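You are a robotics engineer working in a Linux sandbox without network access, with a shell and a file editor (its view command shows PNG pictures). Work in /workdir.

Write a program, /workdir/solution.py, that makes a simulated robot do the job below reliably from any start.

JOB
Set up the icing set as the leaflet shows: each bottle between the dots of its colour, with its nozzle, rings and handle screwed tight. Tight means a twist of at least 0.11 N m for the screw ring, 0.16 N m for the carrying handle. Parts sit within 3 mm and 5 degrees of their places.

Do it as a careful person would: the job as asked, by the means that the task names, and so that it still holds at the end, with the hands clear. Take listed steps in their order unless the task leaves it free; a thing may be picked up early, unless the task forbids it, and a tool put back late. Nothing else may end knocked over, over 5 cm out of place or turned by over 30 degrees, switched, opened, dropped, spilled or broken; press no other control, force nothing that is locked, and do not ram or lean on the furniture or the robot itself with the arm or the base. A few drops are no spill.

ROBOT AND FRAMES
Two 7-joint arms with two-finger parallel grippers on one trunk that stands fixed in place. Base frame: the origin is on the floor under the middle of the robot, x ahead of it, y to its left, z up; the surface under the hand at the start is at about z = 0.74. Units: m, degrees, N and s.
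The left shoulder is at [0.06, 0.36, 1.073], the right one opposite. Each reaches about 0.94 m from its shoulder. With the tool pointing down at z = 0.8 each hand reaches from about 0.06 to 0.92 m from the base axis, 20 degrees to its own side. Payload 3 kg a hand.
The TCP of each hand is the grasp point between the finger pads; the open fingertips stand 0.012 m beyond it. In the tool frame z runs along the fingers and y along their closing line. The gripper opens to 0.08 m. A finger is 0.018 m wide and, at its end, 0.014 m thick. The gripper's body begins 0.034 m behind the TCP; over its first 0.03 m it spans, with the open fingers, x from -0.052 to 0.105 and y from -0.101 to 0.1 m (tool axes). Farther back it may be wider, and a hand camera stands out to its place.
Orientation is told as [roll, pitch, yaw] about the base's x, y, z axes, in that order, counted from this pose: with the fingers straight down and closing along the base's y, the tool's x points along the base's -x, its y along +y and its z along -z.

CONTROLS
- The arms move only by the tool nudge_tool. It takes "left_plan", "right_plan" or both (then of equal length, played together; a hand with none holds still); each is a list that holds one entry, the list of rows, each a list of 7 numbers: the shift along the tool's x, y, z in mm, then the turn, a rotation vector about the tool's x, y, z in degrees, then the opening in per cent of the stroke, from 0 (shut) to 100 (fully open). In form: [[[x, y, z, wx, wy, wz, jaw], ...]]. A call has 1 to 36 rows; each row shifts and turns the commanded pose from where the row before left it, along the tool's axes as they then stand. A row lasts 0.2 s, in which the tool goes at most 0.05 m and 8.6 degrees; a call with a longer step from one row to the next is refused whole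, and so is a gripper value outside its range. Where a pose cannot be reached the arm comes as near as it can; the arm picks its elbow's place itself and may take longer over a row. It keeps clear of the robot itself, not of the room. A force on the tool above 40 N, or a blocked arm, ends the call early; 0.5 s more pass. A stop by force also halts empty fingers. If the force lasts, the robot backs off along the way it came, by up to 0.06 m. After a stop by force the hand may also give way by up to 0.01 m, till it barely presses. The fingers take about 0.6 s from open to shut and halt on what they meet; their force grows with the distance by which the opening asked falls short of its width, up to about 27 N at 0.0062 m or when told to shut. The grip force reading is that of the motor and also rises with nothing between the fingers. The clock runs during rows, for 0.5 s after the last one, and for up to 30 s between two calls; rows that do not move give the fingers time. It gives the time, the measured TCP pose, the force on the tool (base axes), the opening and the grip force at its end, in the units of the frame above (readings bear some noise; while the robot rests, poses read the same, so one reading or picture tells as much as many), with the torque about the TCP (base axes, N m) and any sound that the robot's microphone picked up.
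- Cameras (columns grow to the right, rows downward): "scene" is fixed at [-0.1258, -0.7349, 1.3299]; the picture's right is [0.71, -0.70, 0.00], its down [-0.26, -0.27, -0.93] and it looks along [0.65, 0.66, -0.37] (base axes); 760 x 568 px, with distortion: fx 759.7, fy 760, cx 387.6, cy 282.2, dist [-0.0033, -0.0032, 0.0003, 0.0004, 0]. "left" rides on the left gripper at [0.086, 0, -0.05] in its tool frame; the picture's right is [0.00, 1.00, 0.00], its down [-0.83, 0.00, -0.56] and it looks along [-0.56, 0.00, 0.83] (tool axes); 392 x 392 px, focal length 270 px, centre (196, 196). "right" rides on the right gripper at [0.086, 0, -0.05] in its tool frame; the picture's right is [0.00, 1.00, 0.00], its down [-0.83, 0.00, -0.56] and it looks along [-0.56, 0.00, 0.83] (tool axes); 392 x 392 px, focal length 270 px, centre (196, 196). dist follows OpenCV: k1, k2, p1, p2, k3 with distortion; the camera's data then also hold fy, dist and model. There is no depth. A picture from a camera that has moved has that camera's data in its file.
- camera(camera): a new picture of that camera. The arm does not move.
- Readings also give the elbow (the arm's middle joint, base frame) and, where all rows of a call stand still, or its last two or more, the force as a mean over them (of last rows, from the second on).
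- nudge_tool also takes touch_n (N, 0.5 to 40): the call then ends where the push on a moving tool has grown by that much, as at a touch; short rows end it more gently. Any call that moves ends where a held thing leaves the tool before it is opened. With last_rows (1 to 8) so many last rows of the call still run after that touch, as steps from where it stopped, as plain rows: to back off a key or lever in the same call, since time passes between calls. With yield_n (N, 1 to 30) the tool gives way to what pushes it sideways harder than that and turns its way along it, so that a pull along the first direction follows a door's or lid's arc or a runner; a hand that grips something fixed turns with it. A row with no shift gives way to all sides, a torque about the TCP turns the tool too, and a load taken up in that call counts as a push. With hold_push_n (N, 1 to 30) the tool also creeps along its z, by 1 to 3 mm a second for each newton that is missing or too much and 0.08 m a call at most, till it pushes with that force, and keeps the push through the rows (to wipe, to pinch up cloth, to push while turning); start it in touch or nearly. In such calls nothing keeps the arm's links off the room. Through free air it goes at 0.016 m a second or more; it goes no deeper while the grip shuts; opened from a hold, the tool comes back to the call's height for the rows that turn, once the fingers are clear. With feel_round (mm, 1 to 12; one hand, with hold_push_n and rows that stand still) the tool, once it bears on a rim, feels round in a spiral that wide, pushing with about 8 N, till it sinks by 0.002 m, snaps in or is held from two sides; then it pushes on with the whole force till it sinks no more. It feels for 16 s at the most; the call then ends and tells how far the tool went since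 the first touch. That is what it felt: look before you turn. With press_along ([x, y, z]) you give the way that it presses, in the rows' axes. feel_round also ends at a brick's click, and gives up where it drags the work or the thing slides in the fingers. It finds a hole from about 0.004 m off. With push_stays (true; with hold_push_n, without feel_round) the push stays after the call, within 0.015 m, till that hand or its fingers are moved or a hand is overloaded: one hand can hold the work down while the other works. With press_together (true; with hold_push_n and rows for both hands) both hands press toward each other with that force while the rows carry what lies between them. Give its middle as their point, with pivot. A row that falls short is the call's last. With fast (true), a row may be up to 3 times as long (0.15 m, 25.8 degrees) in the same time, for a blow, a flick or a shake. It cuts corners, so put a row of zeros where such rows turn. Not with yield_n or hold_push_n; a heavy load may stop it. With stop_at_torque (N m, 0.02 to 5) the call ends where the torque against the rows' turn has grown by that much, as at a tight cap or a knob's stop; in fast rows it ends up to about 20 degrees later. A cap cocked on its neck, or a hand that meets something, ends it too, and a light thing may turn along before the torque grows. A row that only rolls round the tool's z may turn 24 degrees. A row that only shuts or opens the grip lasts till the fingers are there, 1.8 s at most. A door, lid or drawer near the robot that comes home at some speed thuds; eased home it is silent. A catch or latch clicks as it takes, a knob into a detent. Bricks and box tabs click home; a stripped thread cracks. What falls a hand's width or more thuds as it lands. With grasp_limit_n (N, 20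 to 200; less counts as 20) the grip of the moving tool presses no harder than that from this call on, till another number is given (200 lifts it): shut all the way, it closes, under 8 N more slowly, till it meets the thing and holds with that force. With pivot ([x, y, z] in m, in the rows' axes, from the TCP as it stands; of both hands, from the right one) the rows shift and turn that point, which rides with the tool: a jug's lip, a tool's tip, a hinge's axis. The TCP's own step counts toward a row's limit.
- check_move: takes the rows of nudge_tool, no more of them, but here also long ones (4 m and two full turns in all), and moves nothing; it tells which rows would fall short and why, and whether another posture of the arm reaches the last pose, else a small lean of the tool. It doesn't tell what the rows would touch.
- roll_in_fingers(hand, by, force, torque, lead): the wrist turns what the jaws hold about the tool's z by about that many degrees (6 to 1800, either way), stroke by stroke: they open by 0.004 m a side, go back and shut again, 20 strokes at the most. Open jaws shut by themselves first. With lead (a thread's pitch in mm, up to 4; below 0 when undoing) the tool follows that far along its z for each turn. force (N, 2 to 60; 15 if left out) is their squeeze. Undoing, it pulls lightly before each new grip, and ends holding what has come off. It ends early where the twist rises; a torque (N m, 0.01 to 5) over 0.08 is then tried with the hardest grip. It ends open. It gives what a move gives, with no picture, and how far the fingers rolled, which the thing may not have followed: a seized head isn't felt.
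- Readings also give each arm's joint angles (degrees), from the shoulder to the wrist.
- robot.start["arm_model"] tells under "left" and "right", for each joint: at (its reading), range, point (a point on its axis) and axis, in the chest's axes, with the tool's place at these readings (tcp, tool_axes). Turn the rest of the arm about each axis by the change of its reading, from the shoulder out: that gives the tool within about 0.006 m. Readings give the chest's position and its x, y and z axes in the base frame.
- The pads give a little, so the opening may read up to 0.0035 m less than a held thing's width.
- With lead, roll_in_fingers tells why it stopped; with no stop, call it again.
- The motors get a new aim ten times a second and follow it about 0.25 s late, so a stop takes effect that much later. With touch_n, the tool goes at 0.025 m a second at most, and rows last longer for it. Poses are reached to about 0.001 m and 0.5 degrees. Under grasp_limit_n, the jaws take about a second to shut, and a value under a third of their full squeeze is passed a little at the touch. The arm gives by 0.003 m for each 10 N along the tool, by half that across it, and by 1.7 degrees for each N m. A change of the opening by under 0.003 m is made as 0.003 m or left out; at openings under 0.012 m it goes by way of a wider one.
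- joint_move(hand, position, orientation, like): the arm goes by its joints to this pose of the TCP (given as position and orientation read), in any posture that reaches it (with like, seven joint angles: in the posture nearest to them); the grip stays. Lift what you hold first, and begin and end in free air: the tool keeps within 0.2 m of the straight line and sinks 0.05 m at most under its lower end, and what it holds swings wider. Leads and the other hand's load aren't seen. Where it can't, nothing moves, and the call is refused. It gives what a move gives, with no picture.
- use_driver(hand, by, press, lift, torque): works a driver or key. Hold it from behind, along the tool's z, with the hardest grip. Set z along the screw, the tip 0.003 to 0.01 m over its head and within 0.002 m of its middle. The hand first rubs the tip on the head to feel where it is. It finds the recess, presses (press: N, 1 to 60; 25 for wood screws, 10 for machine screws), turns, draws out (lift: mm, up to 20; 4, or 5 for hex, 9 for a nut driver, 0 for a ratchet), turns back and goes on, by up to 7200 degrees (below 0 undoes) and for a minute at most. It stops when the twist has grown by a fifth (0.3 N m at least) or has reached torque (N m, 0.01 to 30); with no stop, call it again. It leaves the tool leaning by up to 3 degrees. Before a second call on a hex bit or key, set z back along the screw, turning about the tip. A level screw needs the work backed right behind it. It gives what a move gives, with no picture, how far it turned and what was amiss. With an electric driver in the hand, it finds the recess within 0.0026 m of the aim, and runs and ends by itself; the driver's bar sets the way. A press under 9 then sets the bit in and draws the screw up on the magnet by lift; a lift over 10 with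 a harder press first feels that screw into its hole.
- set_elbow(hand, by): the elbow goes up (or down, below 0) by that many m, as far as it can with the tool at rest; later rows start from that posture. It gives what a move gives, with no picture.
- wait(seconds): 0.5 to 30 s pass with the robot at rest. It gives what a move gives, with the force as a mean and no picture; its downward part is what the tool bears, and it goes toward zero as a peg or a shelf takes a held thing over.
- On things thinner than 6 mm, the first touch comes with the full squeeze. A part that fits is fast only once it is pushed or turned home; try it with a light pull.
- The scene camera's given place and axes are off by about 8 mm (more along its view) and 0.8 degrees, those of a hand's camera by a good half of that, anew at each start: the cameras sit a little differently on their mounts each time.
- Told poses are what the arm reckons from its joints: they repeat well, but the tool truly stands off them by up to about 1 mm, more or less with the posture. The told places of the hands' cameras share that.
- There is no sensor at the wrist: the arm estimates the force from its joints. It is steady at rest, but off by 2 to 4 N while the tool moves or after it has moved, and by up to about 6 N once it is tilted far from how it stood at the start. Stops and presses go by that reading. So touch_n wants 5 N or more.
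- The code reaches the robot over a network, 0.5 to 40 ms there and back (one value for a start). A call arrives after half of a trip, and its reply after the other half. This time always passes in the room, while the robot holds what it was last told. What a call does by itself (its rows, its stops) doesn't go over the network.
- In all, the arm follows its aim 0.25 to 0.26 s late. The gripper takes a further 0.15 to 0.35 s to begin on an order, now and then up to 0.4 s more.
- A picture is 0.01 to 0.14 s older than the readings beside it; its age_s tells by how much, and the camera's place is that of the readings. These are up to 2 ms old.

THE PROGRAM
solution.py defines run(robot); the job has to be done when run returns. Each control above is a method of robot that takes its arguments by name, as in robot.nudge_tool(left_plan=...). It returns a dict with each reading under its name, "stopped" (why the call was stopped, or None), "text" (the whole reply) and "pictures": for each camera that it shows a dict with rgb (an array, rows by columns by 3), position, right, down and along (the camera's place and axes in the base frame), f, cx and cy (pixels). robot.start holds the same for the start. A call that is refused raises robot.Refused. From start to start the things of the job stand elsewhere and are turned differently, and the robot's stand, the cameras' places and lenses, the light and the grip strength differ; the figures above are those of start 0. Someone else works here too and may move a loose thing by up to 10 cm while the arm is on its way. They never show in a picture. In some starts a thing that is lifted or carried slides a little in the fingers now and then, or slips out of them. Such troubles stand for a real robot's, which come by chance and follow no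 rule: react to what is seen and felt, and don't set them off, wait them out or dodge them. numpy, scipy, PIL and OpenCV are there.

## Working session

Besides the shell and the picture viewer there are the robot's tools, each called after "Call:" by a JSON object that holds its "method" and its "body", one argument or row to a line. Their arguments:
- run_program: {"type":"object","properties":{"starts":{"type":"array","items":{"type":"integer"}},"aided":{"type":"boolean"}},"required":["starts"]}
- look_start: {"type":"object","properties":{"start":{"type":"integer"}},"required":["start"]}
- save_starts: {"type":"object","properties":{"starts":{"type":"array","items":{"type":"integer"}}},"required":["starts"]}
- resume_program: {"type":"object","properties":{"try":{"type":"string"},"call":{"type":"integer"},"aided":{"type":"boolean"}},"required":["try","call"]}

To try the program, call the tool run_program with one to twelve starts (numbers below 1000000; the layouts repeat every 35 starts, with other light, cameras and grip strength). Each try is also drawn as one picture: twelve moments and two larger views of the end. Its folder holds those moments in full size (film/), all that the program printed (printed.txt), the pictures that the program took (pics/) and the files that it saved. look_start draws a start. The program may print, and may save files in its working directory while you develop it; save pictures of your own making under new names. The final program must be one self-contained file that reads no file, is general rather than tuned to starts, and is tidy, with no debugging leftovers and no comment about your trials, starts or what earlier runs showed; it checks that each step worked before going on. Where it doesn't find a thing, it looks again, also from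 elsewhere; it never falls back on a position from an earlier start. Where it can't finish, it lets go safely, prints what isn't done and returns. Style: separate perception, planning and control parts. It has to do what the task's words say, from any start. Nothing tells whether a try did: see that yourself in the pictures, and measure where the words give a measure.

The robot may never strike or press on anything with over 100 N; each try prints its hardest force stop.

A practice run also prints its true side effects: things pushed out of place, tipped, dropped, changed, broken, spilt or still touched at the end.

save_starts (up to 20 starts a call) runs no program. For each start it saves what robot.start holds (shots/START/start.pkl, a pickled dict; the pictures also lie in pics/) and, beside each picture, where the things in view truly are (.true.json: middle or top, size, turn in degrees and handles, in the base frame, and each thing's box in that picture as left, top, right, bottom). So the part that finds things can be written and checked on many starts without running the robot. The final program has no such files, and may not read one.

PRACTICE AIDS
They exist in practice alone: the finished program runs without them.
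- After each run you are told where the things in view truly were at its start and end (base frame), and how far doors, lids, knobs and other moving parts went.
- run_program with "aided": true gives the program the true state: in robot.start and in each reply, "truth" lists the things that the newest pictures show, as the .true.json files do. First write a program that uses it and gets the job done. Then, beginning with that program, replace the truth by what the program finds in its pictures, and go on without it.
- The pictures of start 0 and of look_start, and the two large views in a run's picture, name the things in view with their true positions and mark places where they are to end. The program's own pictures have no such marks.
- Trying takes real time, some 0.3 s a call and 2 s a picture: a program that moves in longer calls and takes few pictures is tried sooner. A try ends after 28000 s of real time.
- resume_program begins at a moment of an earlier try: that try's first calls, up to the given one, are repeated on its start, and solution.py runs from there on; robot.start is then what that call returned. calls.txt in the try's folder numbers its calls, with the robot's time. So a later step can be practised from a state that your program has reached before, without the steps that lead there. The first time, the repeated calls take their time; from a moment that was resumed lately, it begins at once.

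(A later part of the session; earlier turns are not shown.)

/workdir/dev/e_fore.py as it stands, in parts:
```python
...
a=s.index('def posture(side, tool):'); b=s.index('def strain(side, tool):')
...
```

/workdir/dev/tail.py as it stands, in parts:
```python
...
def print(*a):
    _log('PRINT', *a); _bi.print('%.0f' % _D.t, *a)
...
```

View /workdir/runs/045_start253/film.png

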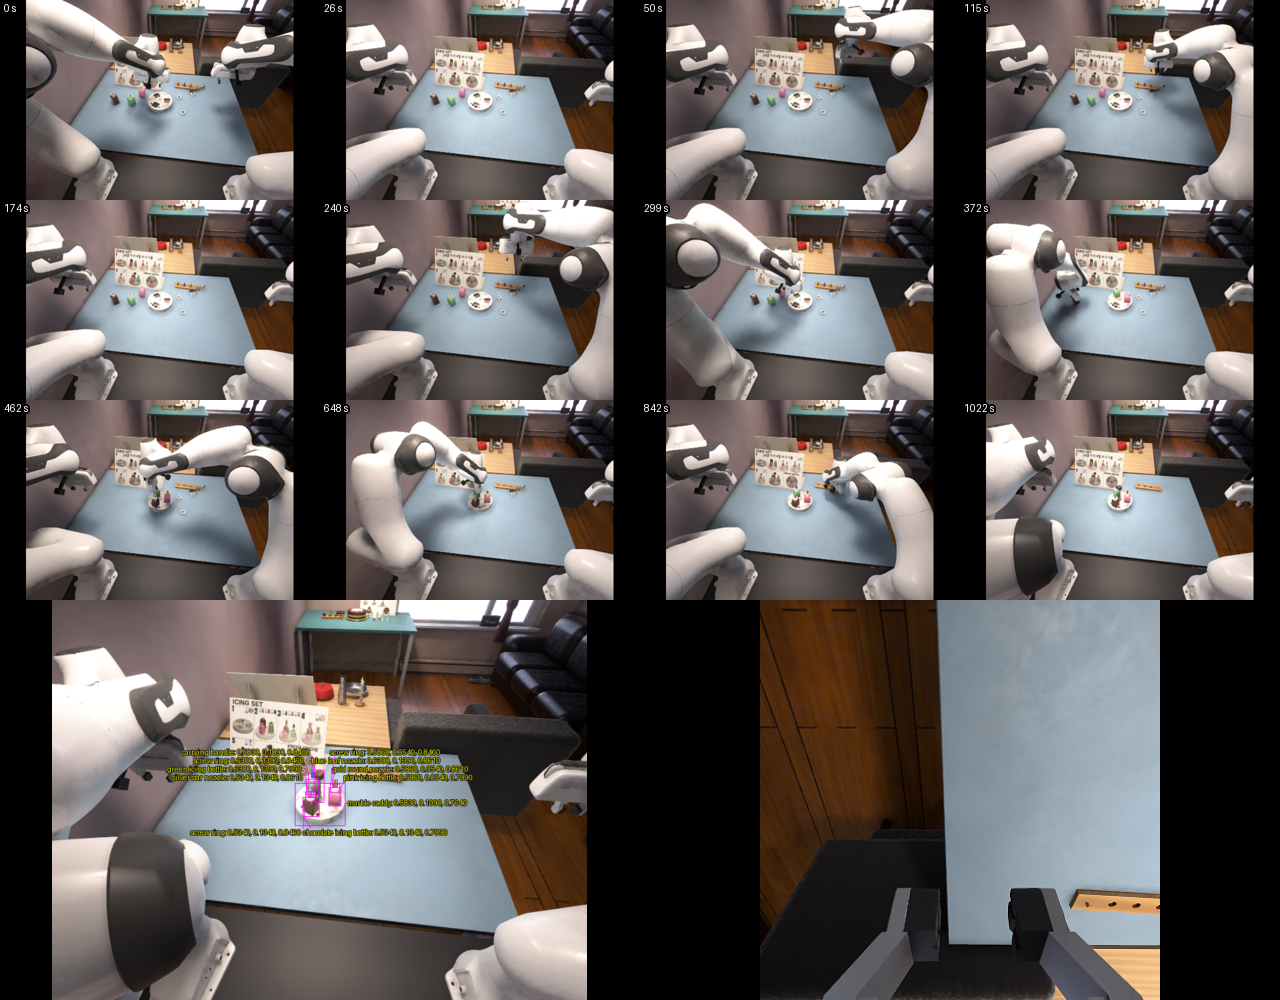

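Call:
{"method": "run_program", "body": {
  "starts": [257,258,259,260,261,262,263,264,265,266,267,268],
  "aided": false
}}

```text
start 257: the program ran to its end; ended at 708 s after 209 calls; force stops 0; side effects: none; picture: runs/046_start257/film.png
truly, at the start (base frame, m): marble caddy middle [0.501, 0.269, 0.764], turned -89.0 degrees; chocolate icing bottle middle [0.514, 0.542, 0.789], turned -103.0 degrees; silver star nozzle middle [0.669, -0.083, 0.767], turned -101.0 degrees; pink icing bottle middle [0.624, 0.475, 0.789], turned 172.0 degrees; gold round nozzle middle [0.691, 0.025, 0.767], turned -101.0 degrees; green icing bottle middle [0.641, 0.308, 0.789], turned -108.0 degrees; blue leaf nozzle middle [0.68, -0.029, 0.767], turned -101.0 degrees; screw ring middle [0.48, 0.125, 0.747], turned -121.0 degrees; screw ring middle [0.585, 0.049, 0.747], turned -177.0 degrees; screw ring middle [0.589, -0.027, 0.747], turned 171.0 degrees; carrying handle middle [0.658, -0.139, 0.824], turned -101.0 degrees; nozzle rack middle [0.674, -0.058, 0.753], turned -101.0 degrees; icing set leaflet middle [0.836, 0.361, 0.873], turned -99.0 degrees
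truly, at the end (base frame, m): marble caddy middle [0.501, 0.269, 0.764], turned -89.0 degrees; chocolate icing bottle middle [0.528, 0.318, 0.799], turned -118.0 degrees; silver star nozzle middle [0.528, 0.317, 0.861], turned -102.0 degrees; pink icing bottle middle [0.446, 0.267, 0.799], turned 91.0 degrees; gold round nozzle middle [0.446, 0.267, 0.861], turned -82.0 degrees; green icing bottle middle [0.531, 0.221, 0.799], turned -149.0 degrees; blue leaf nozzle middle [0.531, 0.221, 0.861], turned -48.0 degrees; screw ring middle [0.446, 0.267, 0.846], turned -128.0 degrees; screw ring middle [0.531, 0.221, 0.846], turned -175.0 degrees; screw ring middle [0.528, 0.318, 0.846], turned 173.0 degrees; carrying handle middle [0.501, 0.269, 0.845], turned -63.0 degrees
The icing set is assembled.

start 258: the program ran to its end; ended at 806 s after 242 calls; force stops 0; side effects: none; picture: runs/046_start258/film.png
truly, at the start (base frame, m): marble caddy middle [0.539, 0.084, 0.764], turned -89.0 degrees; chocolate icing bottle middle [0.611, 0.336, 0.789], turned 96.0 degrees; silver star nozzle middle [0.76, -0.181, 0.767], turned -88.0 degrees; pink icing bottle middle [0.745, 0.174, 0.789], turned -53.0 degrees; gold round nozzle middle [0.756, -0.071, 0.767], turned -88.0 degrees; green icing bottle middle [0.767, 0.281, 0.789], turned -73.0 degrees; blue leaf nozzle middle [0.759, -0.126, 0.767], turned -88.0 degrees; screw ring middle [0.784, 0.005, 0.747], turned -120.0 degrees; screw ring middle [0.585, -0.114, 0.747], turned -142.0 degrees; screw ring middle [0.671, -0.204, 0.747], turned -89.0 degrees; carrying handle middle [0.739, -0.259, 0.759], turned -141.0 degrees; icing set leaflet middle [0.942, 0.139, 0.873], turned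 -84.0 degrees; nozzle rack middle [0.76, -0.156, 0.753], turned -88.0 degrees
truly, at the end (base frame, m): marble caddy middle [0.539, 0.084, 0.764], turned -89.0 degrees; chocolate icing bottle middle [0.567, 0.133, 0.799], turned 150.0 degrees; silver star nozzle middle [0.566, 0.133, 0.861], turned -66.0 degrees; pink icing bottle middle [0.484, 0.083, 0.799], turned -90.0 degrees; gold round nozzle middle [0.483, 0.082, 0.861], turned -69.0 degrees; green icing bottle middle [0.568, 0.036, 0.799], turned -59.0 degrees; blue leaf nozzle middle [0.568, 0.035, 0.861], turned -83.0 degrees; screw ring middle [0.568, 0.036, 0.846], turned 133.0 degrees; screw ring middle [0.484, 0.083, 0.846], turned -150.0 degrees; screw ring middle [0.567, 0.133, 0.846], turned -2.0 degrees; carrying handle middle [0.539, 0.084, 0.845], turned 56.0 degrees
The icing set is assembled.

start 259: the program ran to its end; ended at 702 s after 200 calls; force stops 0; side effects: none; picture: runs/046_start259/film.png
truly, at the start (base frame, m): marble caddy middle [0.516, 0.118, 0.764], turned 2.0 degrees; chocolate icing bottle middle [0.64, 0.421, 0.789], turned -9.0 degrees; silver star nozzle middle [0.684, -0.127, 0.767], turned -89.0 degrees; pink icing bottle middle [0.678, 0.181, 0.789], turned -86.0 degrees; gold round nozzle middle [0.681, -0.017, 0.767], turned -89.0 degrees; green icing bottle middle [0.671, 0.262, 0.789], turned -116.0 degrees; blue leaf nozzle middle [0.683, -0.072, 0.767], turned -89.0 degrees; screw ring middle [0.52, -0.047, 0.747], turned -133.0 degrees; screw ring middle [0.528, -0.155, 0.747], turned -100.0 degrees; screw ring middle [0.57, -0.238, 0.747], turned -117.0 degrees; carrying handle middle [0.685, -0.185, 0.824], turned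 -89.0 degrees; icing set leaflet middle [0.857, 0.129, 0.873], turned -92.0 degrees; nozzle rack middle [0.683, -0.102, 0.753], turned -89.0 degrees
truly, at the end (base frame, m): marble caddy middle [0.516, 0.118, 0.764], turned 2.0 degrees; chocolate icing bottle middle [0.466, 0.144, 0.799], turned -27.0 degrees; silver star nozzle middle [0.466, 0.144, 0.861], turned -129.0 degrees; pink icing bottle middle [0.517, 0.062, 0.799], turned -86.0 degrees; gold round nozzle middle [0.517, 0.062, 0.861], turned -46.0 degrees; green icing bottle middle [0.563, 0.147, 0.799], turned -148.0 degrees; blue leaf nozzle middle [0.563, 0.147, 0.861], turned -61.0 degrees; screw ring middle [0.517, 0.062, 0.846], turned -136.0 degrees; screw ring middle [0.563, 0.147, 0.846], turned -85.0 degrees; screw ring middle [0.466, 0.144, 0.846], turned -97.0 degrees; carrying handle middle [0.516, 0.118, 0.845], turned -60.0 degrees
The icing set is assembled.

start 260: the program ran to its end; ended at 893 s after 319 calls; force stops 0; side effects: none; picture: runs/046_start260/film.png
truly, at the start (base frame, m): marble caddy middle [0.719, 0.113, 0.764], turned 2.0 degrees; chocolate icing bottle middle [0.69, 0.407, 0.789], turned 46.0 degrees; silver star nozzle middle [0.814, -0.201, 0.767], turned -79.0 degrees; pink icing bottle middle [0.771, 0.316, 0.789], turned -93.0 degrees; gold round nozzle middle [0.793, -0.093, 0.767], turned -79.0 degrees; green icing bottle middle [0.656, 0.32, 0.789], turned 179.0 degrees; blue leaf nozzle middle [0.804, -0.147, 0.767], turned -79.0 degrees; screw ring middle [0.698, -0.045, 0.747], turned 0.0 degrees; screw ring middle [0.631, -0.079, 0.747], turned -116.0 degrees; screw ring middle [0.592, -0.155, 0.747], turned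 -103.0 degrees; carrying handle middle [0.826, -0.257, 0.824], turned -79.0 degrees; icing set leaflet middle [0.96, 0.195, 0.873], turned -86.0 degrees; nozzle rack middle [0.809, -0.176, 0.753], turned -79.0 degrees
truly, at the end (base frame, m): marble caddy middle [0.719, 0.113, 0.764], turned 2.0 degrees; chocolate icing bottle middle [0.67, 0.139, 0.799], turned 62.0 degrees; silver star nozzle middle [0.669, 0.139, 0.861], turned 37.0 degrees; pink icing bottle middle [0.721, 0.058, 0.799], turned -177.0 degrees; gold round nozzle middle [0.721, 0.058, 0.861], turned -73.0 degrees; green icing bottle middle [0.767, 0.143, 0.799], turned 124.0 degrees; blue leaf nozzle middle [0.767, 0.142, 0.861], turned 8.0 degrees; screw ring middle [0.721, 0.058, 0.846], turned 54.0 degrees; screw ring middle [0.767, 0.143, 0.846], turned -110.0 degrees; screw ring middle [0.67, 0.139, 0.846], turned -100.0 degrees; carrying handle middle [0.719, 0.113, 0.845], turned -27.0 degrees
Setback: stopped in row 3 (left hand): the held thing left the tool; the commanded pose is now the measured one.
Setback: stopped in row 10 (left hand): the held thing left the tool; the commanded pose is now the measured one.
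Setback: stopped in row 5 (left hand): the held thing left the tool; the commanded pose is now the measured one.
Setback: stopped in row 4 (left hand): the held thing left the tool; the commanded pose is now the measured one.
The icing set is assembled.

start 261: the program ran to its end; ended at 744 s after 216 calls; force stops 0; side effects: none; picture: runs/046_start261/film.png
truly, at the start (base frame, m): marble caddy middle [0.553, 0.073, 0.764], turned -113.0 degrees; chocolate icing bottle middle [0.663, 0.365, 0.789], turned -85.0 degrees; silver star nozzle middle [0.831, -0.209, 0.767], turned -69.0 degrees; pink icing bottle middle [0.769, 0.173, 0.789], turned 167.0 degrees; gold round nozzle middle [0.791, -0.107, 0.767], turned -69.0 degrees; green icing bottle middle [0.768, 0.274, 0.789], turned 56.0 degrees; blue leaf nozzle middle [0.811, -0.158, 0.767], turned -69.0 degrees; screw ring middle [0.717, -0.014, 0.747], turned 142.0 degrees; screw ring middle [0.599, -0.214, 0.747], turned -84.0 degrees; screw ring middle [0.698, -0.258, 0.747], turned -68.0 degrees; carrying handle middle [0.852, -0.263, 0.824], turned -69.0 degrees; icing set leaflet middle [0.951, 0.167, 0.873], turned -87.0 degrees; nozzle rack middle [0.822, -0.186, 0.753], turned -69.0 degrees
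truly, at the end (base frame, m): marble caddy middle [0.553, 0.073, 0.764], turned -113.0 degrees; chocolate icing bottle middle [0.598, 0.106, 0.799], turned -52.0 degrees; silver star nozzle middle [0.597, 0.106, 0.861], turned 48.0 degrees; pink icing bottle middle [0.502, 0.095, 0.799], turned 156.0 degrees; gold round nozzle middle [0.502, 0.095, 0.861], turned -44.0 degrees; green icing bottle middle [0.56, 0.017, 0.799], turned 8.0 degrees; blue leaf nozzle middle [0.56, 0.018, 0.861], turned -45.0 degrees; screw ring middle [0.502, 0.095, 0.846], turned 145.0 degrees; screw ring middle [0.56, 0.017, 0.846], turned -81.0 degrees; screw ring middle [0.598, 0.106, 0.846], turned -47.0 degrees; carrying handle middle [0.553, 0.073, 0.845], turned -108.0 degrees
The icing set is assembled.

start 262: the program ran to its end; ended at 1031 s after 360 calls; force stops 0; side effects: none; picture: runs/046_start262/film.png
truly, at the start (base frame, m): marble caddy middle [0.649, 0.205, 0.764], turned 8.0 degrees; chocolate icing bottle middle [0.608, 0.497, 0.789], turned 23.0 degrees; silver star nozzle middle [0.805, -0.013, 0.767], turned -88.0 degrees; pink icing bottle middle [0.808, 0.356, 0.789], turned 174.0 degrees; gold round nozzle middle [0.8, 0.097, 0.767], turned -88.0 degrees; green icing bottle middle [0.616, 0.367, 0.789], turned -75.0 degrees; blue leaf nozzle middle [0.803, 0.042, 0.767], turned -88.0 degrees; screw ring middle [0.613, 0.042, 0.747], turned -88.0 degrees; screw ring middle [0.67, 0.065, 0.747], turned -83.0 degrees; screw ring middle [0.716, -0.052, 0.747], turned -119.0 degrees; carrying handle middle [0.807, -0.071, 0.824], turned -88.0 degrees; nozzle rack middle [0.804, 0.012, 0.753], turned -88.0 degrees
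truly, at the end (base frame, m): marble caddy middle [0.649, 0.205, 0.764], turned 8.0 degrees; chocolate icing bottle middle [0.596, 0.226, 0.799], turned 69.0 degrees; silver star nozzle middle [0.597, 0.226, 0.861], turned 162.0 degrees; pink icing bottle middle [0.656, 0.15, 0.799], turned 99.0 degrees; gold round nozzle middle [0.656, 0.15, 0.861], turned -93.0 degrees; green icing bottle middle [0.692, 0.24, 0.799], turned -52.0 degrees; blue leaf nozzle middle [0.693, 0.24, 0.861], turned -125.0 degrees; screw ring middle [0.692, 0.24, 0.846], turned -86.0 degrees; screw ring middle [0.656, 0.15, 0.846], turned -85.0 degrees; screw ring middle [0.596, 0.226, 0.846], turned -165.0 degrees; carrying handle middle [0.649, 0.205, 0.845], turned 18.0 degrees
Setback: stopped in row 7 (left hand): the held thing left the tool; the commanded pose is now the measured one.
Setback: stopped in row 8 (right hand): the held thing left the tool; the commanded pose is now the measured one.
The icing set is assembled.

start 263: the program ran to its end; ended at 867 s after 237 calls; force stops 0; side effects: none; picture: runs/046_start263/film.png
truly, at the start (base frame, m): marble caddy middle [0.614, 0.088, 0.764], turned -85.0 degrees; chocolate icing bottle middle [0.633, 0.459, 0.789], turned 17.0 degrees; silver star nozzle middle [0.671, -0.191, 0.767], turned -81.0 degrees; pink icing bottle middle [0.689, 0.275, 0.789], turned -63.0 degrees; gold round nozzle middle [0.653, -0.082, 0.767], turned -81.0 degrees; green icing bottle middle [0.51, 0.265, 0.789], turned 99.0 degrees; blue leaf nozzle middle [0.662, -0.137, 0.767], turned -81.0 degrees; screw ring middle [0.468, 0.025, 0.747], turned -170.0 degrees; screw ring middle [0.458, -0.06, 0.747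], turned -65.0 degrees; screw ring middle [0.596, -0.224, 0.747], turned -80.0 degrees; carrying handle middle [0.668, -0.277, 0.759], turned -107.0 degrees; icing set leaflet middle [0.861, 0.199, 0.873], turned -91.0 degrees; nozzle rack middle [0.667, -0.166, 0.753], turned -81.0 degrees
truly, at the end (base frame, m): marble caddy middle [0.614, 0.088, 0.764], turned -86.0 degrees; chocolate icing bottle middle [0.638, 0.139, 0.799], turned 64.0 degrees; silver star nozzle middle [0.638, 0.139, 0.861], turned -49.0 degrees; pink icing bottle middle [0.559, 0.084, 0.799], turned -85.0 degrees; gold round nozzle middle [0.559, 0.084, 0.861], turned -60.0 degrees; green icing bottle middle [0.646, 0.042, 0.799], turned 35.0 degrees; blue leaf nozzle middle [0.646, 0.042, 0.861], turned -71.0 degrees; screw ring middle [0.559, 0.084, 0.846], turned -165.0 degrees; screw ring middle [0.646, 0.042, 0.846], turned -44.0 degrees; screw ring middle [0.638, 0.139, 0.846], turned 47.0 degrees; carrying handle middle [0.614, 0.088, 0.845], turned 81.0 degrees
The icing set is assembled.

start 264: the program ran to its end; ended at 687 s after 198 calls; force stops 0; side effects: none; picture: runs/046_start264/film.png
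truly, at the start (base frame, m): marble caddy middle [0.542, 0.218, 0.764], turned 7.0 degrees; chocolate icing bottle middle [0.654, 0.45, 0.789], turned -118.0 degrees; silver star nozzle middle [0.704, -0.079, 0.767], turned -102.0 degrees; pink icing bottle middle [0.639, 0.373, 0.789], turned -70.0 degrees; gold round nozzle middle [0.726, 0.029, 0.767], turned -102.0 degrees; green icing bottle middle [0.511, 0.395, 0.789], turned -112.0 degrees; blue leaf nozzle middle [0.715, -0.025, 0.767], turned -102.0 degrees; screw ring middle [0.446, 0.046, 0.747], turned -69.0 degrees; screw ring middle [0.498, -0.031, 0.747], turned -158.0 degrees; screw ring middle [0.586, -0.09, 0.747], turned 79.0 degrees; carrying handle middle [0.692, -0.135, 0.824], turned -102.0 degrees; icing set leaflet middle [0.844, 0.39, 0.873], turned -99.0 degrees; nozzle rack middle [0.709, -0.054, 0.753], turned -102.0 degrees
truly, at the end (base frame, m): marble caddy middle [0.542, 0.218, 0.764], turned 7.0 degrees; chocolate icing bottle middle [0.491, 0.24, 0.799], turned -113.0 degrees; silver star nozzle middle [0.491, 0.24, 0.861], turned -115.0 degrees; pink icing bottle middle [0.549, 0.163, 0.799], turned -83.0 degrees; gold round nozzle middle [0.549, 0.163, 0.861], turned -105.0 degrees; green icing bottle middle [0.587, 0.251, 0.799], turned -143.0 degrees; blue leaf nozzle middle [0.587, 0.251, 0.861], turned -82.0 degrees; screw ring middle [0.549, 0.163, 0.846], turned -84.0 degrees; screw ring middle [0.587, 0.251, 0.846], turned -149.0 degrees; screw ring middle [0.491, 0.24, 0.846], turned 81.0 degrees; carrying handle middle [0.542, 0.218, 0.845], turned -63.0 degrees
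The icing set is assembled.

start 265: the program ran to its end; ended at 824 s after 263 calls; force stops 0; side effects: none; picture: runs/046_start265/film.png
truly, at the start (base frame, m): marble caddy middle [0.703, 0.08, 0.764], turned -98.0 degrees; chocolate icing bottle middle [0.601, 0.342, 0.789], turned 132.0 degrees; silver star nozzle middle [0.84, -0.195, 0.767], turned -75.0 degrees; pink icing bottle middle [0.735, 0.291, 0.789], turned 63.0 degrees; gold round nozzle middle [0.811, -0.088, 0.767], turned -75.0 degrees; green icing bottle middle [0.634, 0.254, 0.789], turned -80.0 degrees; blue leaf nozzle middle [0.825, -0.142, 0.767], turned -75.0 degrees; screw ring middle [0.549, 0.026, 0.747], turned -60.0 degrees; screw ring middle [0.564, -0.112, 0.747], turned -70.0 degrees; screw ring middle [0.704, -0.206, 0.747], turned -162.0 degrees; carrying handle middle [0.86, -0.276, 0.759], turned -38.0 degrees; icing set leaflet middle [0.954, 0.241, 0.873], turned -90.0 degrees; nozzle rack middle [0.833, -0.17, 0.753], turned -75.0 degrees
truly, at the end (base frame, m): marble caddy middle [0.703, 0.08, 0.764], turned -98.0 degrees; chocolate icing bottle middle [0.738, 0.124, 0.799], turned 140.0 degrees; silver star nozzle middle [0.738, 0.125, 0.861], turned -90.0 degrees; pink icing bottle middle [0.648, 0.088, 0.799], turned -8.0 degrees; gold round nozzle middle [0.648, 0.088, 0.861], turned -46.0 degrees; green icing bottle middle [0.724, 0.028, 0.799], turned -68.0 degrees; blue leaf nozzle middle [0.724, 0.028, 0.861], turned -54.0 degrees; screw ring middle [0.648, 0.088, 0.846], turned -68.0 degrees; screw ring middle [0.724, 0.028, 0.846], turned -66.0 degrees; screw ring middle [0.738, 0.124, 0.846], turned -153.0 degrees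; carrying handle middle [0.703, 0.08, 0.845], turned -11.0 degrees
Setback: the fingers did not close on the ring.
The icing set is assembled.

start 266: the program ran to its end; ended at 737 s after 235 calls; force stops 0; side effects: none; picture: runs/046_start266/film.png
truly, at the start (base frame, m): marble caddy middle [0.64, 0.197, 0.764], turned 11.0 degrees; chocolate icing bottle middle [0.64, 0.442, 0.789], turned -84.0 degrees; silver star nozzle middle [0.779, -0.11, 0.767], turned -88.0 degrees; pink icing bottle middle [0.761, 0.401, 0.789], turned -70.0 degrees; gold round nozzle middle [0.774, 0.0, 0.767], turned -88.0 degrees; green icing bottle middle [0.686, 0.357, 0.789], turned -75.0 degrees; blue leaf nozzle middle [0.776, -0.055, 0.767], turned -88.0 degrees; screw ring middle [0.622, 0.027, 0.747], turned -96.0 degrees; screw ring middle [0.565, -0.024, 0.747], turned -70.0 degrees; screw ring middle [0.579, -0.103, 0.747], turned -157.0 degrees; carrying handle middle [0.781, -0.168, 0.824], turned -88.0 degrees; nozzle rack middle [0.778, -0.085, 0.753], turned -88.0 degrees
truly, at the end (base frame, m): marble caddy middle [0.64, 0.197, 0.764], turned 11.0 degrees; chocolate icing bottle middle [0.588, 0.216, 0.799], turned -108.0 degrees; silver star nozzle middle [0.587, 0.216, 0.861], turned -86.0 degrees; pink icing bottle middle [0.651, 0.142, 0.799], turned -169.0 degrees; gold round nozzle middle [0.65, 0.142, 0.861], turned -51.0 degrees; green icing bottle middle [0.683, 0.235, 0.799], turned -49.0 degrees; blue leaf nozzle middle [0.683, 0.235, 0.861], turned -140.0 degrees; screw ring middle [0.651, 0.142, 0.846], turned -111.0 degrees; screw ring middle [0.683, 0.235, 0.846], turned -67.0 degrees; screw ring middle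 [0.588, 0.216, 0.846], turned -144.0 degrees; carrying handle middle [0.64, 0.197, 0.845], turned -38.0 degrees
The icing set is assembled.

start 267: the program ran to its end; ended at 698 s after 209 calls; force stops 0; side effects: none; picture: runs/046_start267/film.png
truly, at the start (base frame, m): marble caddy middle [0.471, 0.154, 0.764], turned -2.0 degrees; chocolate icing bottle middle [0.696, 0.406, 0.789], turned -85.0 degrees; silver star nozzle middle [0.736, -0.137, 0.767], turned -109.0 degrees; pink icing bottle middle [0.638, 0.225, 0.789], turned -119.0 degrees; gold round nozzle middle [0.772, -0.033, 0.767], turned -109.0 degrees; green icing bottle middle [0.683, 0.305, 0.789], turned -30.0 degrees; blue leaf nozzle middle [0.754, -0.085, 0.767], turned -109.0 degrees; screw ring middle [0.699, 0.108, 0.747], turned -54.0 degrees; screw ring middle [0.592, -0.032, 0.747], turned -82.0 degrees; screw ring middle [0.579, -0.157, 0.747], turned -75.0 degrees; carrying handle middle [0.717, -0.192, 0.824], turned -109.0 degrees; nozzle rack middle [0.744, -0.113, 0.753], turned -109.0 degrees; icing set leaflet middle [0.857, 0.362, 0.873], turned -92.0 degrees
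truly, at the end (base frame, m): marble caddy middle [0.471, 0.154, 0.764], turned -2.0 degrees; chocolate icing bottle middle [0.423, 0.183, 0.799], turned -31.0 degrees; silver star nozzle middle [0.423, 0.183, 0.861], turned -85.0 degrees; pink icing bottle middle [0.469, 0.098, 0.799], turned -93.0 degrees; gold round nozzle middle [0.47, 0.097, 0.861], turned -57.0 degrees; green icing bottle middle [0.52, 0.18, 0.799], turned 29.0 degrees; blue leaf nozzle middle [0.521, 0.18, 0.861], turned -59.0 degrees; screw ring middle [0.52, 0.18, 0.846], turned -49.0 degrees; screw ring middle [0.469, 0.098, 0.846], turned -89.0 degrees; screw ring middle [0.423, 0.183, 0.846], turned -60.0 degrees; carrying handle middle [0.471, 0.154, 0.845], turned -69.0 degrees
The icing set is assembled.

start 268: the program ran to its end; ended at 757 s after 225 calls; force stops 0; side effects: none; picture: runs/046_start268/film.png
truly, at the start (base frame, m): marble caddy middle [0.609, 0.139, 0.764], turned -98.0 degrees; chocolate icing bottle middle [0.666, 0.427, 0.789], turned -56.0 degrees; silver star nozzle middle [0.687, -0.18, 0.767], turned -90.0 degrees; pink icing bottle middle [0.689, 0.309, 0.789], turned -4.0 degrees; gold round nozzle middle [0.687, -0.07, 0.767], turned -90.0 degrees; green icing bottle middle [0.444, 0.208, 0.789], turned -54.0 degrees; blue leaf nozzle middle [0.687, -0.125, 0.767], turned -90.0 degrees; screw ring middle [0.609, -0.015, 0.747], turned -52.0 degrees; screw ring middle [0.506, -0.08, 0.747], turned -98.0 degrees; screw ring middle [0.533, -0.151, 0.747], turned 140.0 degrees; carrying handle middle [0.686, -0.238, 0.824], turned -90.0 degrees; icing set leaflet middle [0.875, 0.187, 0.873], turned -91.0 degrees
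truly, at the end (base frame, m): marble caddy middle [0.609, 0.139, 0.764], turned -98.0 degrees; chocolate icing bottle middle [0.643, 0.184, 0.799], turned -39.0 degrees; silver star nozzle middle [0.643, 0.184, 0.861], turned -110.0 degrees; pink icing bottle middle [0.554, 0.147, 0.799], turned -8.0 degrees; gold round nozzle middle [0.554, 0.146, 0.861], turned -66.0 degrees; green icing bottle middle [0.63, 0.088, 0.799], turned -68.0 degrees; blue leaf nozzle middle [0.63, 0.088, 0.861], turned -69.0 degrees; screw ring middle [0.63, 0.088, 0.846], turned -53.0 degrees; screw ring middle [0.643, 0.184, 0.846], turned -86.0 degrees; screw ring middle [0.554, 0.147, 0.846], turned 140.0 degrees; carrying handle middle [0.609, 0.139, 0.845], turned -61.0 degrees
Setback: the fingers did not close on the ring.
The icing set is assembled.
```

```bash
cd /workdir && cat > /tmp/chk2.py <<'E'
import numpy as np
D={257:[(.501,.269,-89),(.528,.318,-118),(.446,.267,91),(.531,.221,-149),(.528,.317),(.446,.267),(.531,.221),(.501,.269)],
258:[(.539,.084,-89),(.567,.133,150),(.484,.083,-90),(.568,.036,-59),(.566,.133),(.483,.082),(.568,.035),(.539,.084)],
259:[(.516,.118,2),(.466,.144,-27),(.517,.062,-86),(.563,.147,-148),(.466,.144),(.517,.062),(.563,.147),(.516,.118)],
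260:[(.719,.113,2),(.67,.139,62),(.721,.058,-177),(.767,.143,124),(.669,.139),(.721,.058),(.767,.142),(.719,.113)],
261:[(.553,.073,-113),(.598,.106,-52),(.502,.095,156),(.56,.017,8),(.597,.106),(.502,.095),(.56,.018),(.553,.073)],
262:[(.649,.205,8),(.596,.226,69),(.656,.15,99),(.692,.24,-52),(.597,.226),(.656,.15),(.693,.24),(.649,.205)],
263:[(.614,.088,-86),(.638,.139,64),(.559,.084,-85),(.646,.042,35),(.638,.139),(.559,.084),(.646,.042),(.614,.088)],
264:[(.542,.218,7),(.491,.24,-113),(.549,.163,-83),(.587,.251,-143),(.491,.24),(.549,.163),(.587,.251),(.542,.218)],
265:[(.703,.08,-98),(.738,.124,140),(.648,.088,-8),(.724,.028,-68),(.738,.125),(.648,.088),(.724,.028),(.703,.08)],
266:[(.64,.197,11),(.588,.216,-108),(.651,.142,-169),(.683,.235,-49),(.587,.216),(.65,.142),(.683,.235),(.64,.197)],
267:[(.471,.154,-2),(.423,.183,-31),(.469,.098,-93),(.52,.18,29),(.423,.183),(.47,.097),(.521,.18),(.471,.154)],
268:[(.609,.139,-98),(.643,.184,-39),(.554,.147,-8),(.63,.088,-68),(.643,.184),(.554,.146),(.63,.088),(.609,.139)]}
for s,d in D.items():
    c=np.array(d[0][:2]); e=[];a=[]
    for b,n,o in zip(d[1:4],d[4:7],(150,-90,30)):
        t=np.radians(d[0][2]+o); g=c+.055*np.array([np.cos(t),np.sin(t)])
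        e+=[np.linalg.norm(g-b[:2]),np.linalg.norm(np.array(n)-b[:2])]; a.append(abs((b[2]-d[0][2]-o+45)%90-45))
    print(s,'max %.1f mm'%(1e3*max(e+[np.linalg.norm(c-d[7])])),'%d deg'%max(a))
E
python /tmp/chk2.py; cmp solution.py final_v12.py && cmp solution.py runs/046_start268/solution.py && echo "solution.py is the version that ran"; cat runs/04[56]_start*/printed.txt | sed 's/stopped in row.*held thing left.*/slip/; s/close on the .*/close/' | sort | uniq -c; grep -n -i "open(\|truth\|pickle\|debug\|TODO\|trial" solution.py; grep -n "print(" solution.py
```

```text
257 max 1.9 mm 1 deg
258 max 1.6 mm 1 deg
259 max 1.4 mm 2 deg
260 max 1.6 mm 2 deg
261 max 1.4 mm 1 deg
262 max 2.0 mm 1 deg
263 max 1.6 mm 1 deg
264 max 1.1 mm 0 deg
265 max 1.3 mm 2 deg
266 max 2.4 mm 1 deg
267 max 1.4 mm 1 deg
268 max 1.7 mm 1 deg
solution.py is the version that ran
     11 Setback: slip
      3 Setback: the fingers did not close
      1 Setback: the handle was not found.
      1 Setback: the pink bottle is hemmed in.
     24 The icing set is assembled.
473:        trial = Pose(caddy.p, turn(UP, angle) @ caddy.R)
474:        dots = (trial @ DOTS + shifts[:, None])[:, :, None]
480:            best = (trial.shifted(shifts[score.argmax()]), score.max())
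552:        placed, trial = unpack(x)
553:        parts = [[(placed.p[2] - TABLE) / 0.002], trial / vec(0.015, 0.015, 0.03, 0.025, 0.025, 0.025)]
555:            camera = view.told @ small_pose(trial)
927:    def slid(self, part, trials, views, reach):
928:        """The best few poses when each trial, a list of poses at one place, is slid to suit the pictures."""
930:        for poses in trials:
938:        (tilt, height, directions), trials = rest, []
941:            if (len(trials) < max(4, 12 // len(poses)) and self.is_possible(part, poses[0], views, near)
943:                trials.append(poses)
944:        return self.slid(part, trials, views, min(0.6 * part.kind.size + 0.002, 0.02))
2357:            print(f"Setback: {setback}.")
2378:    print("Not done: " + "; ".join(undone) + "." if undone else "The icing set is assembled.")
```

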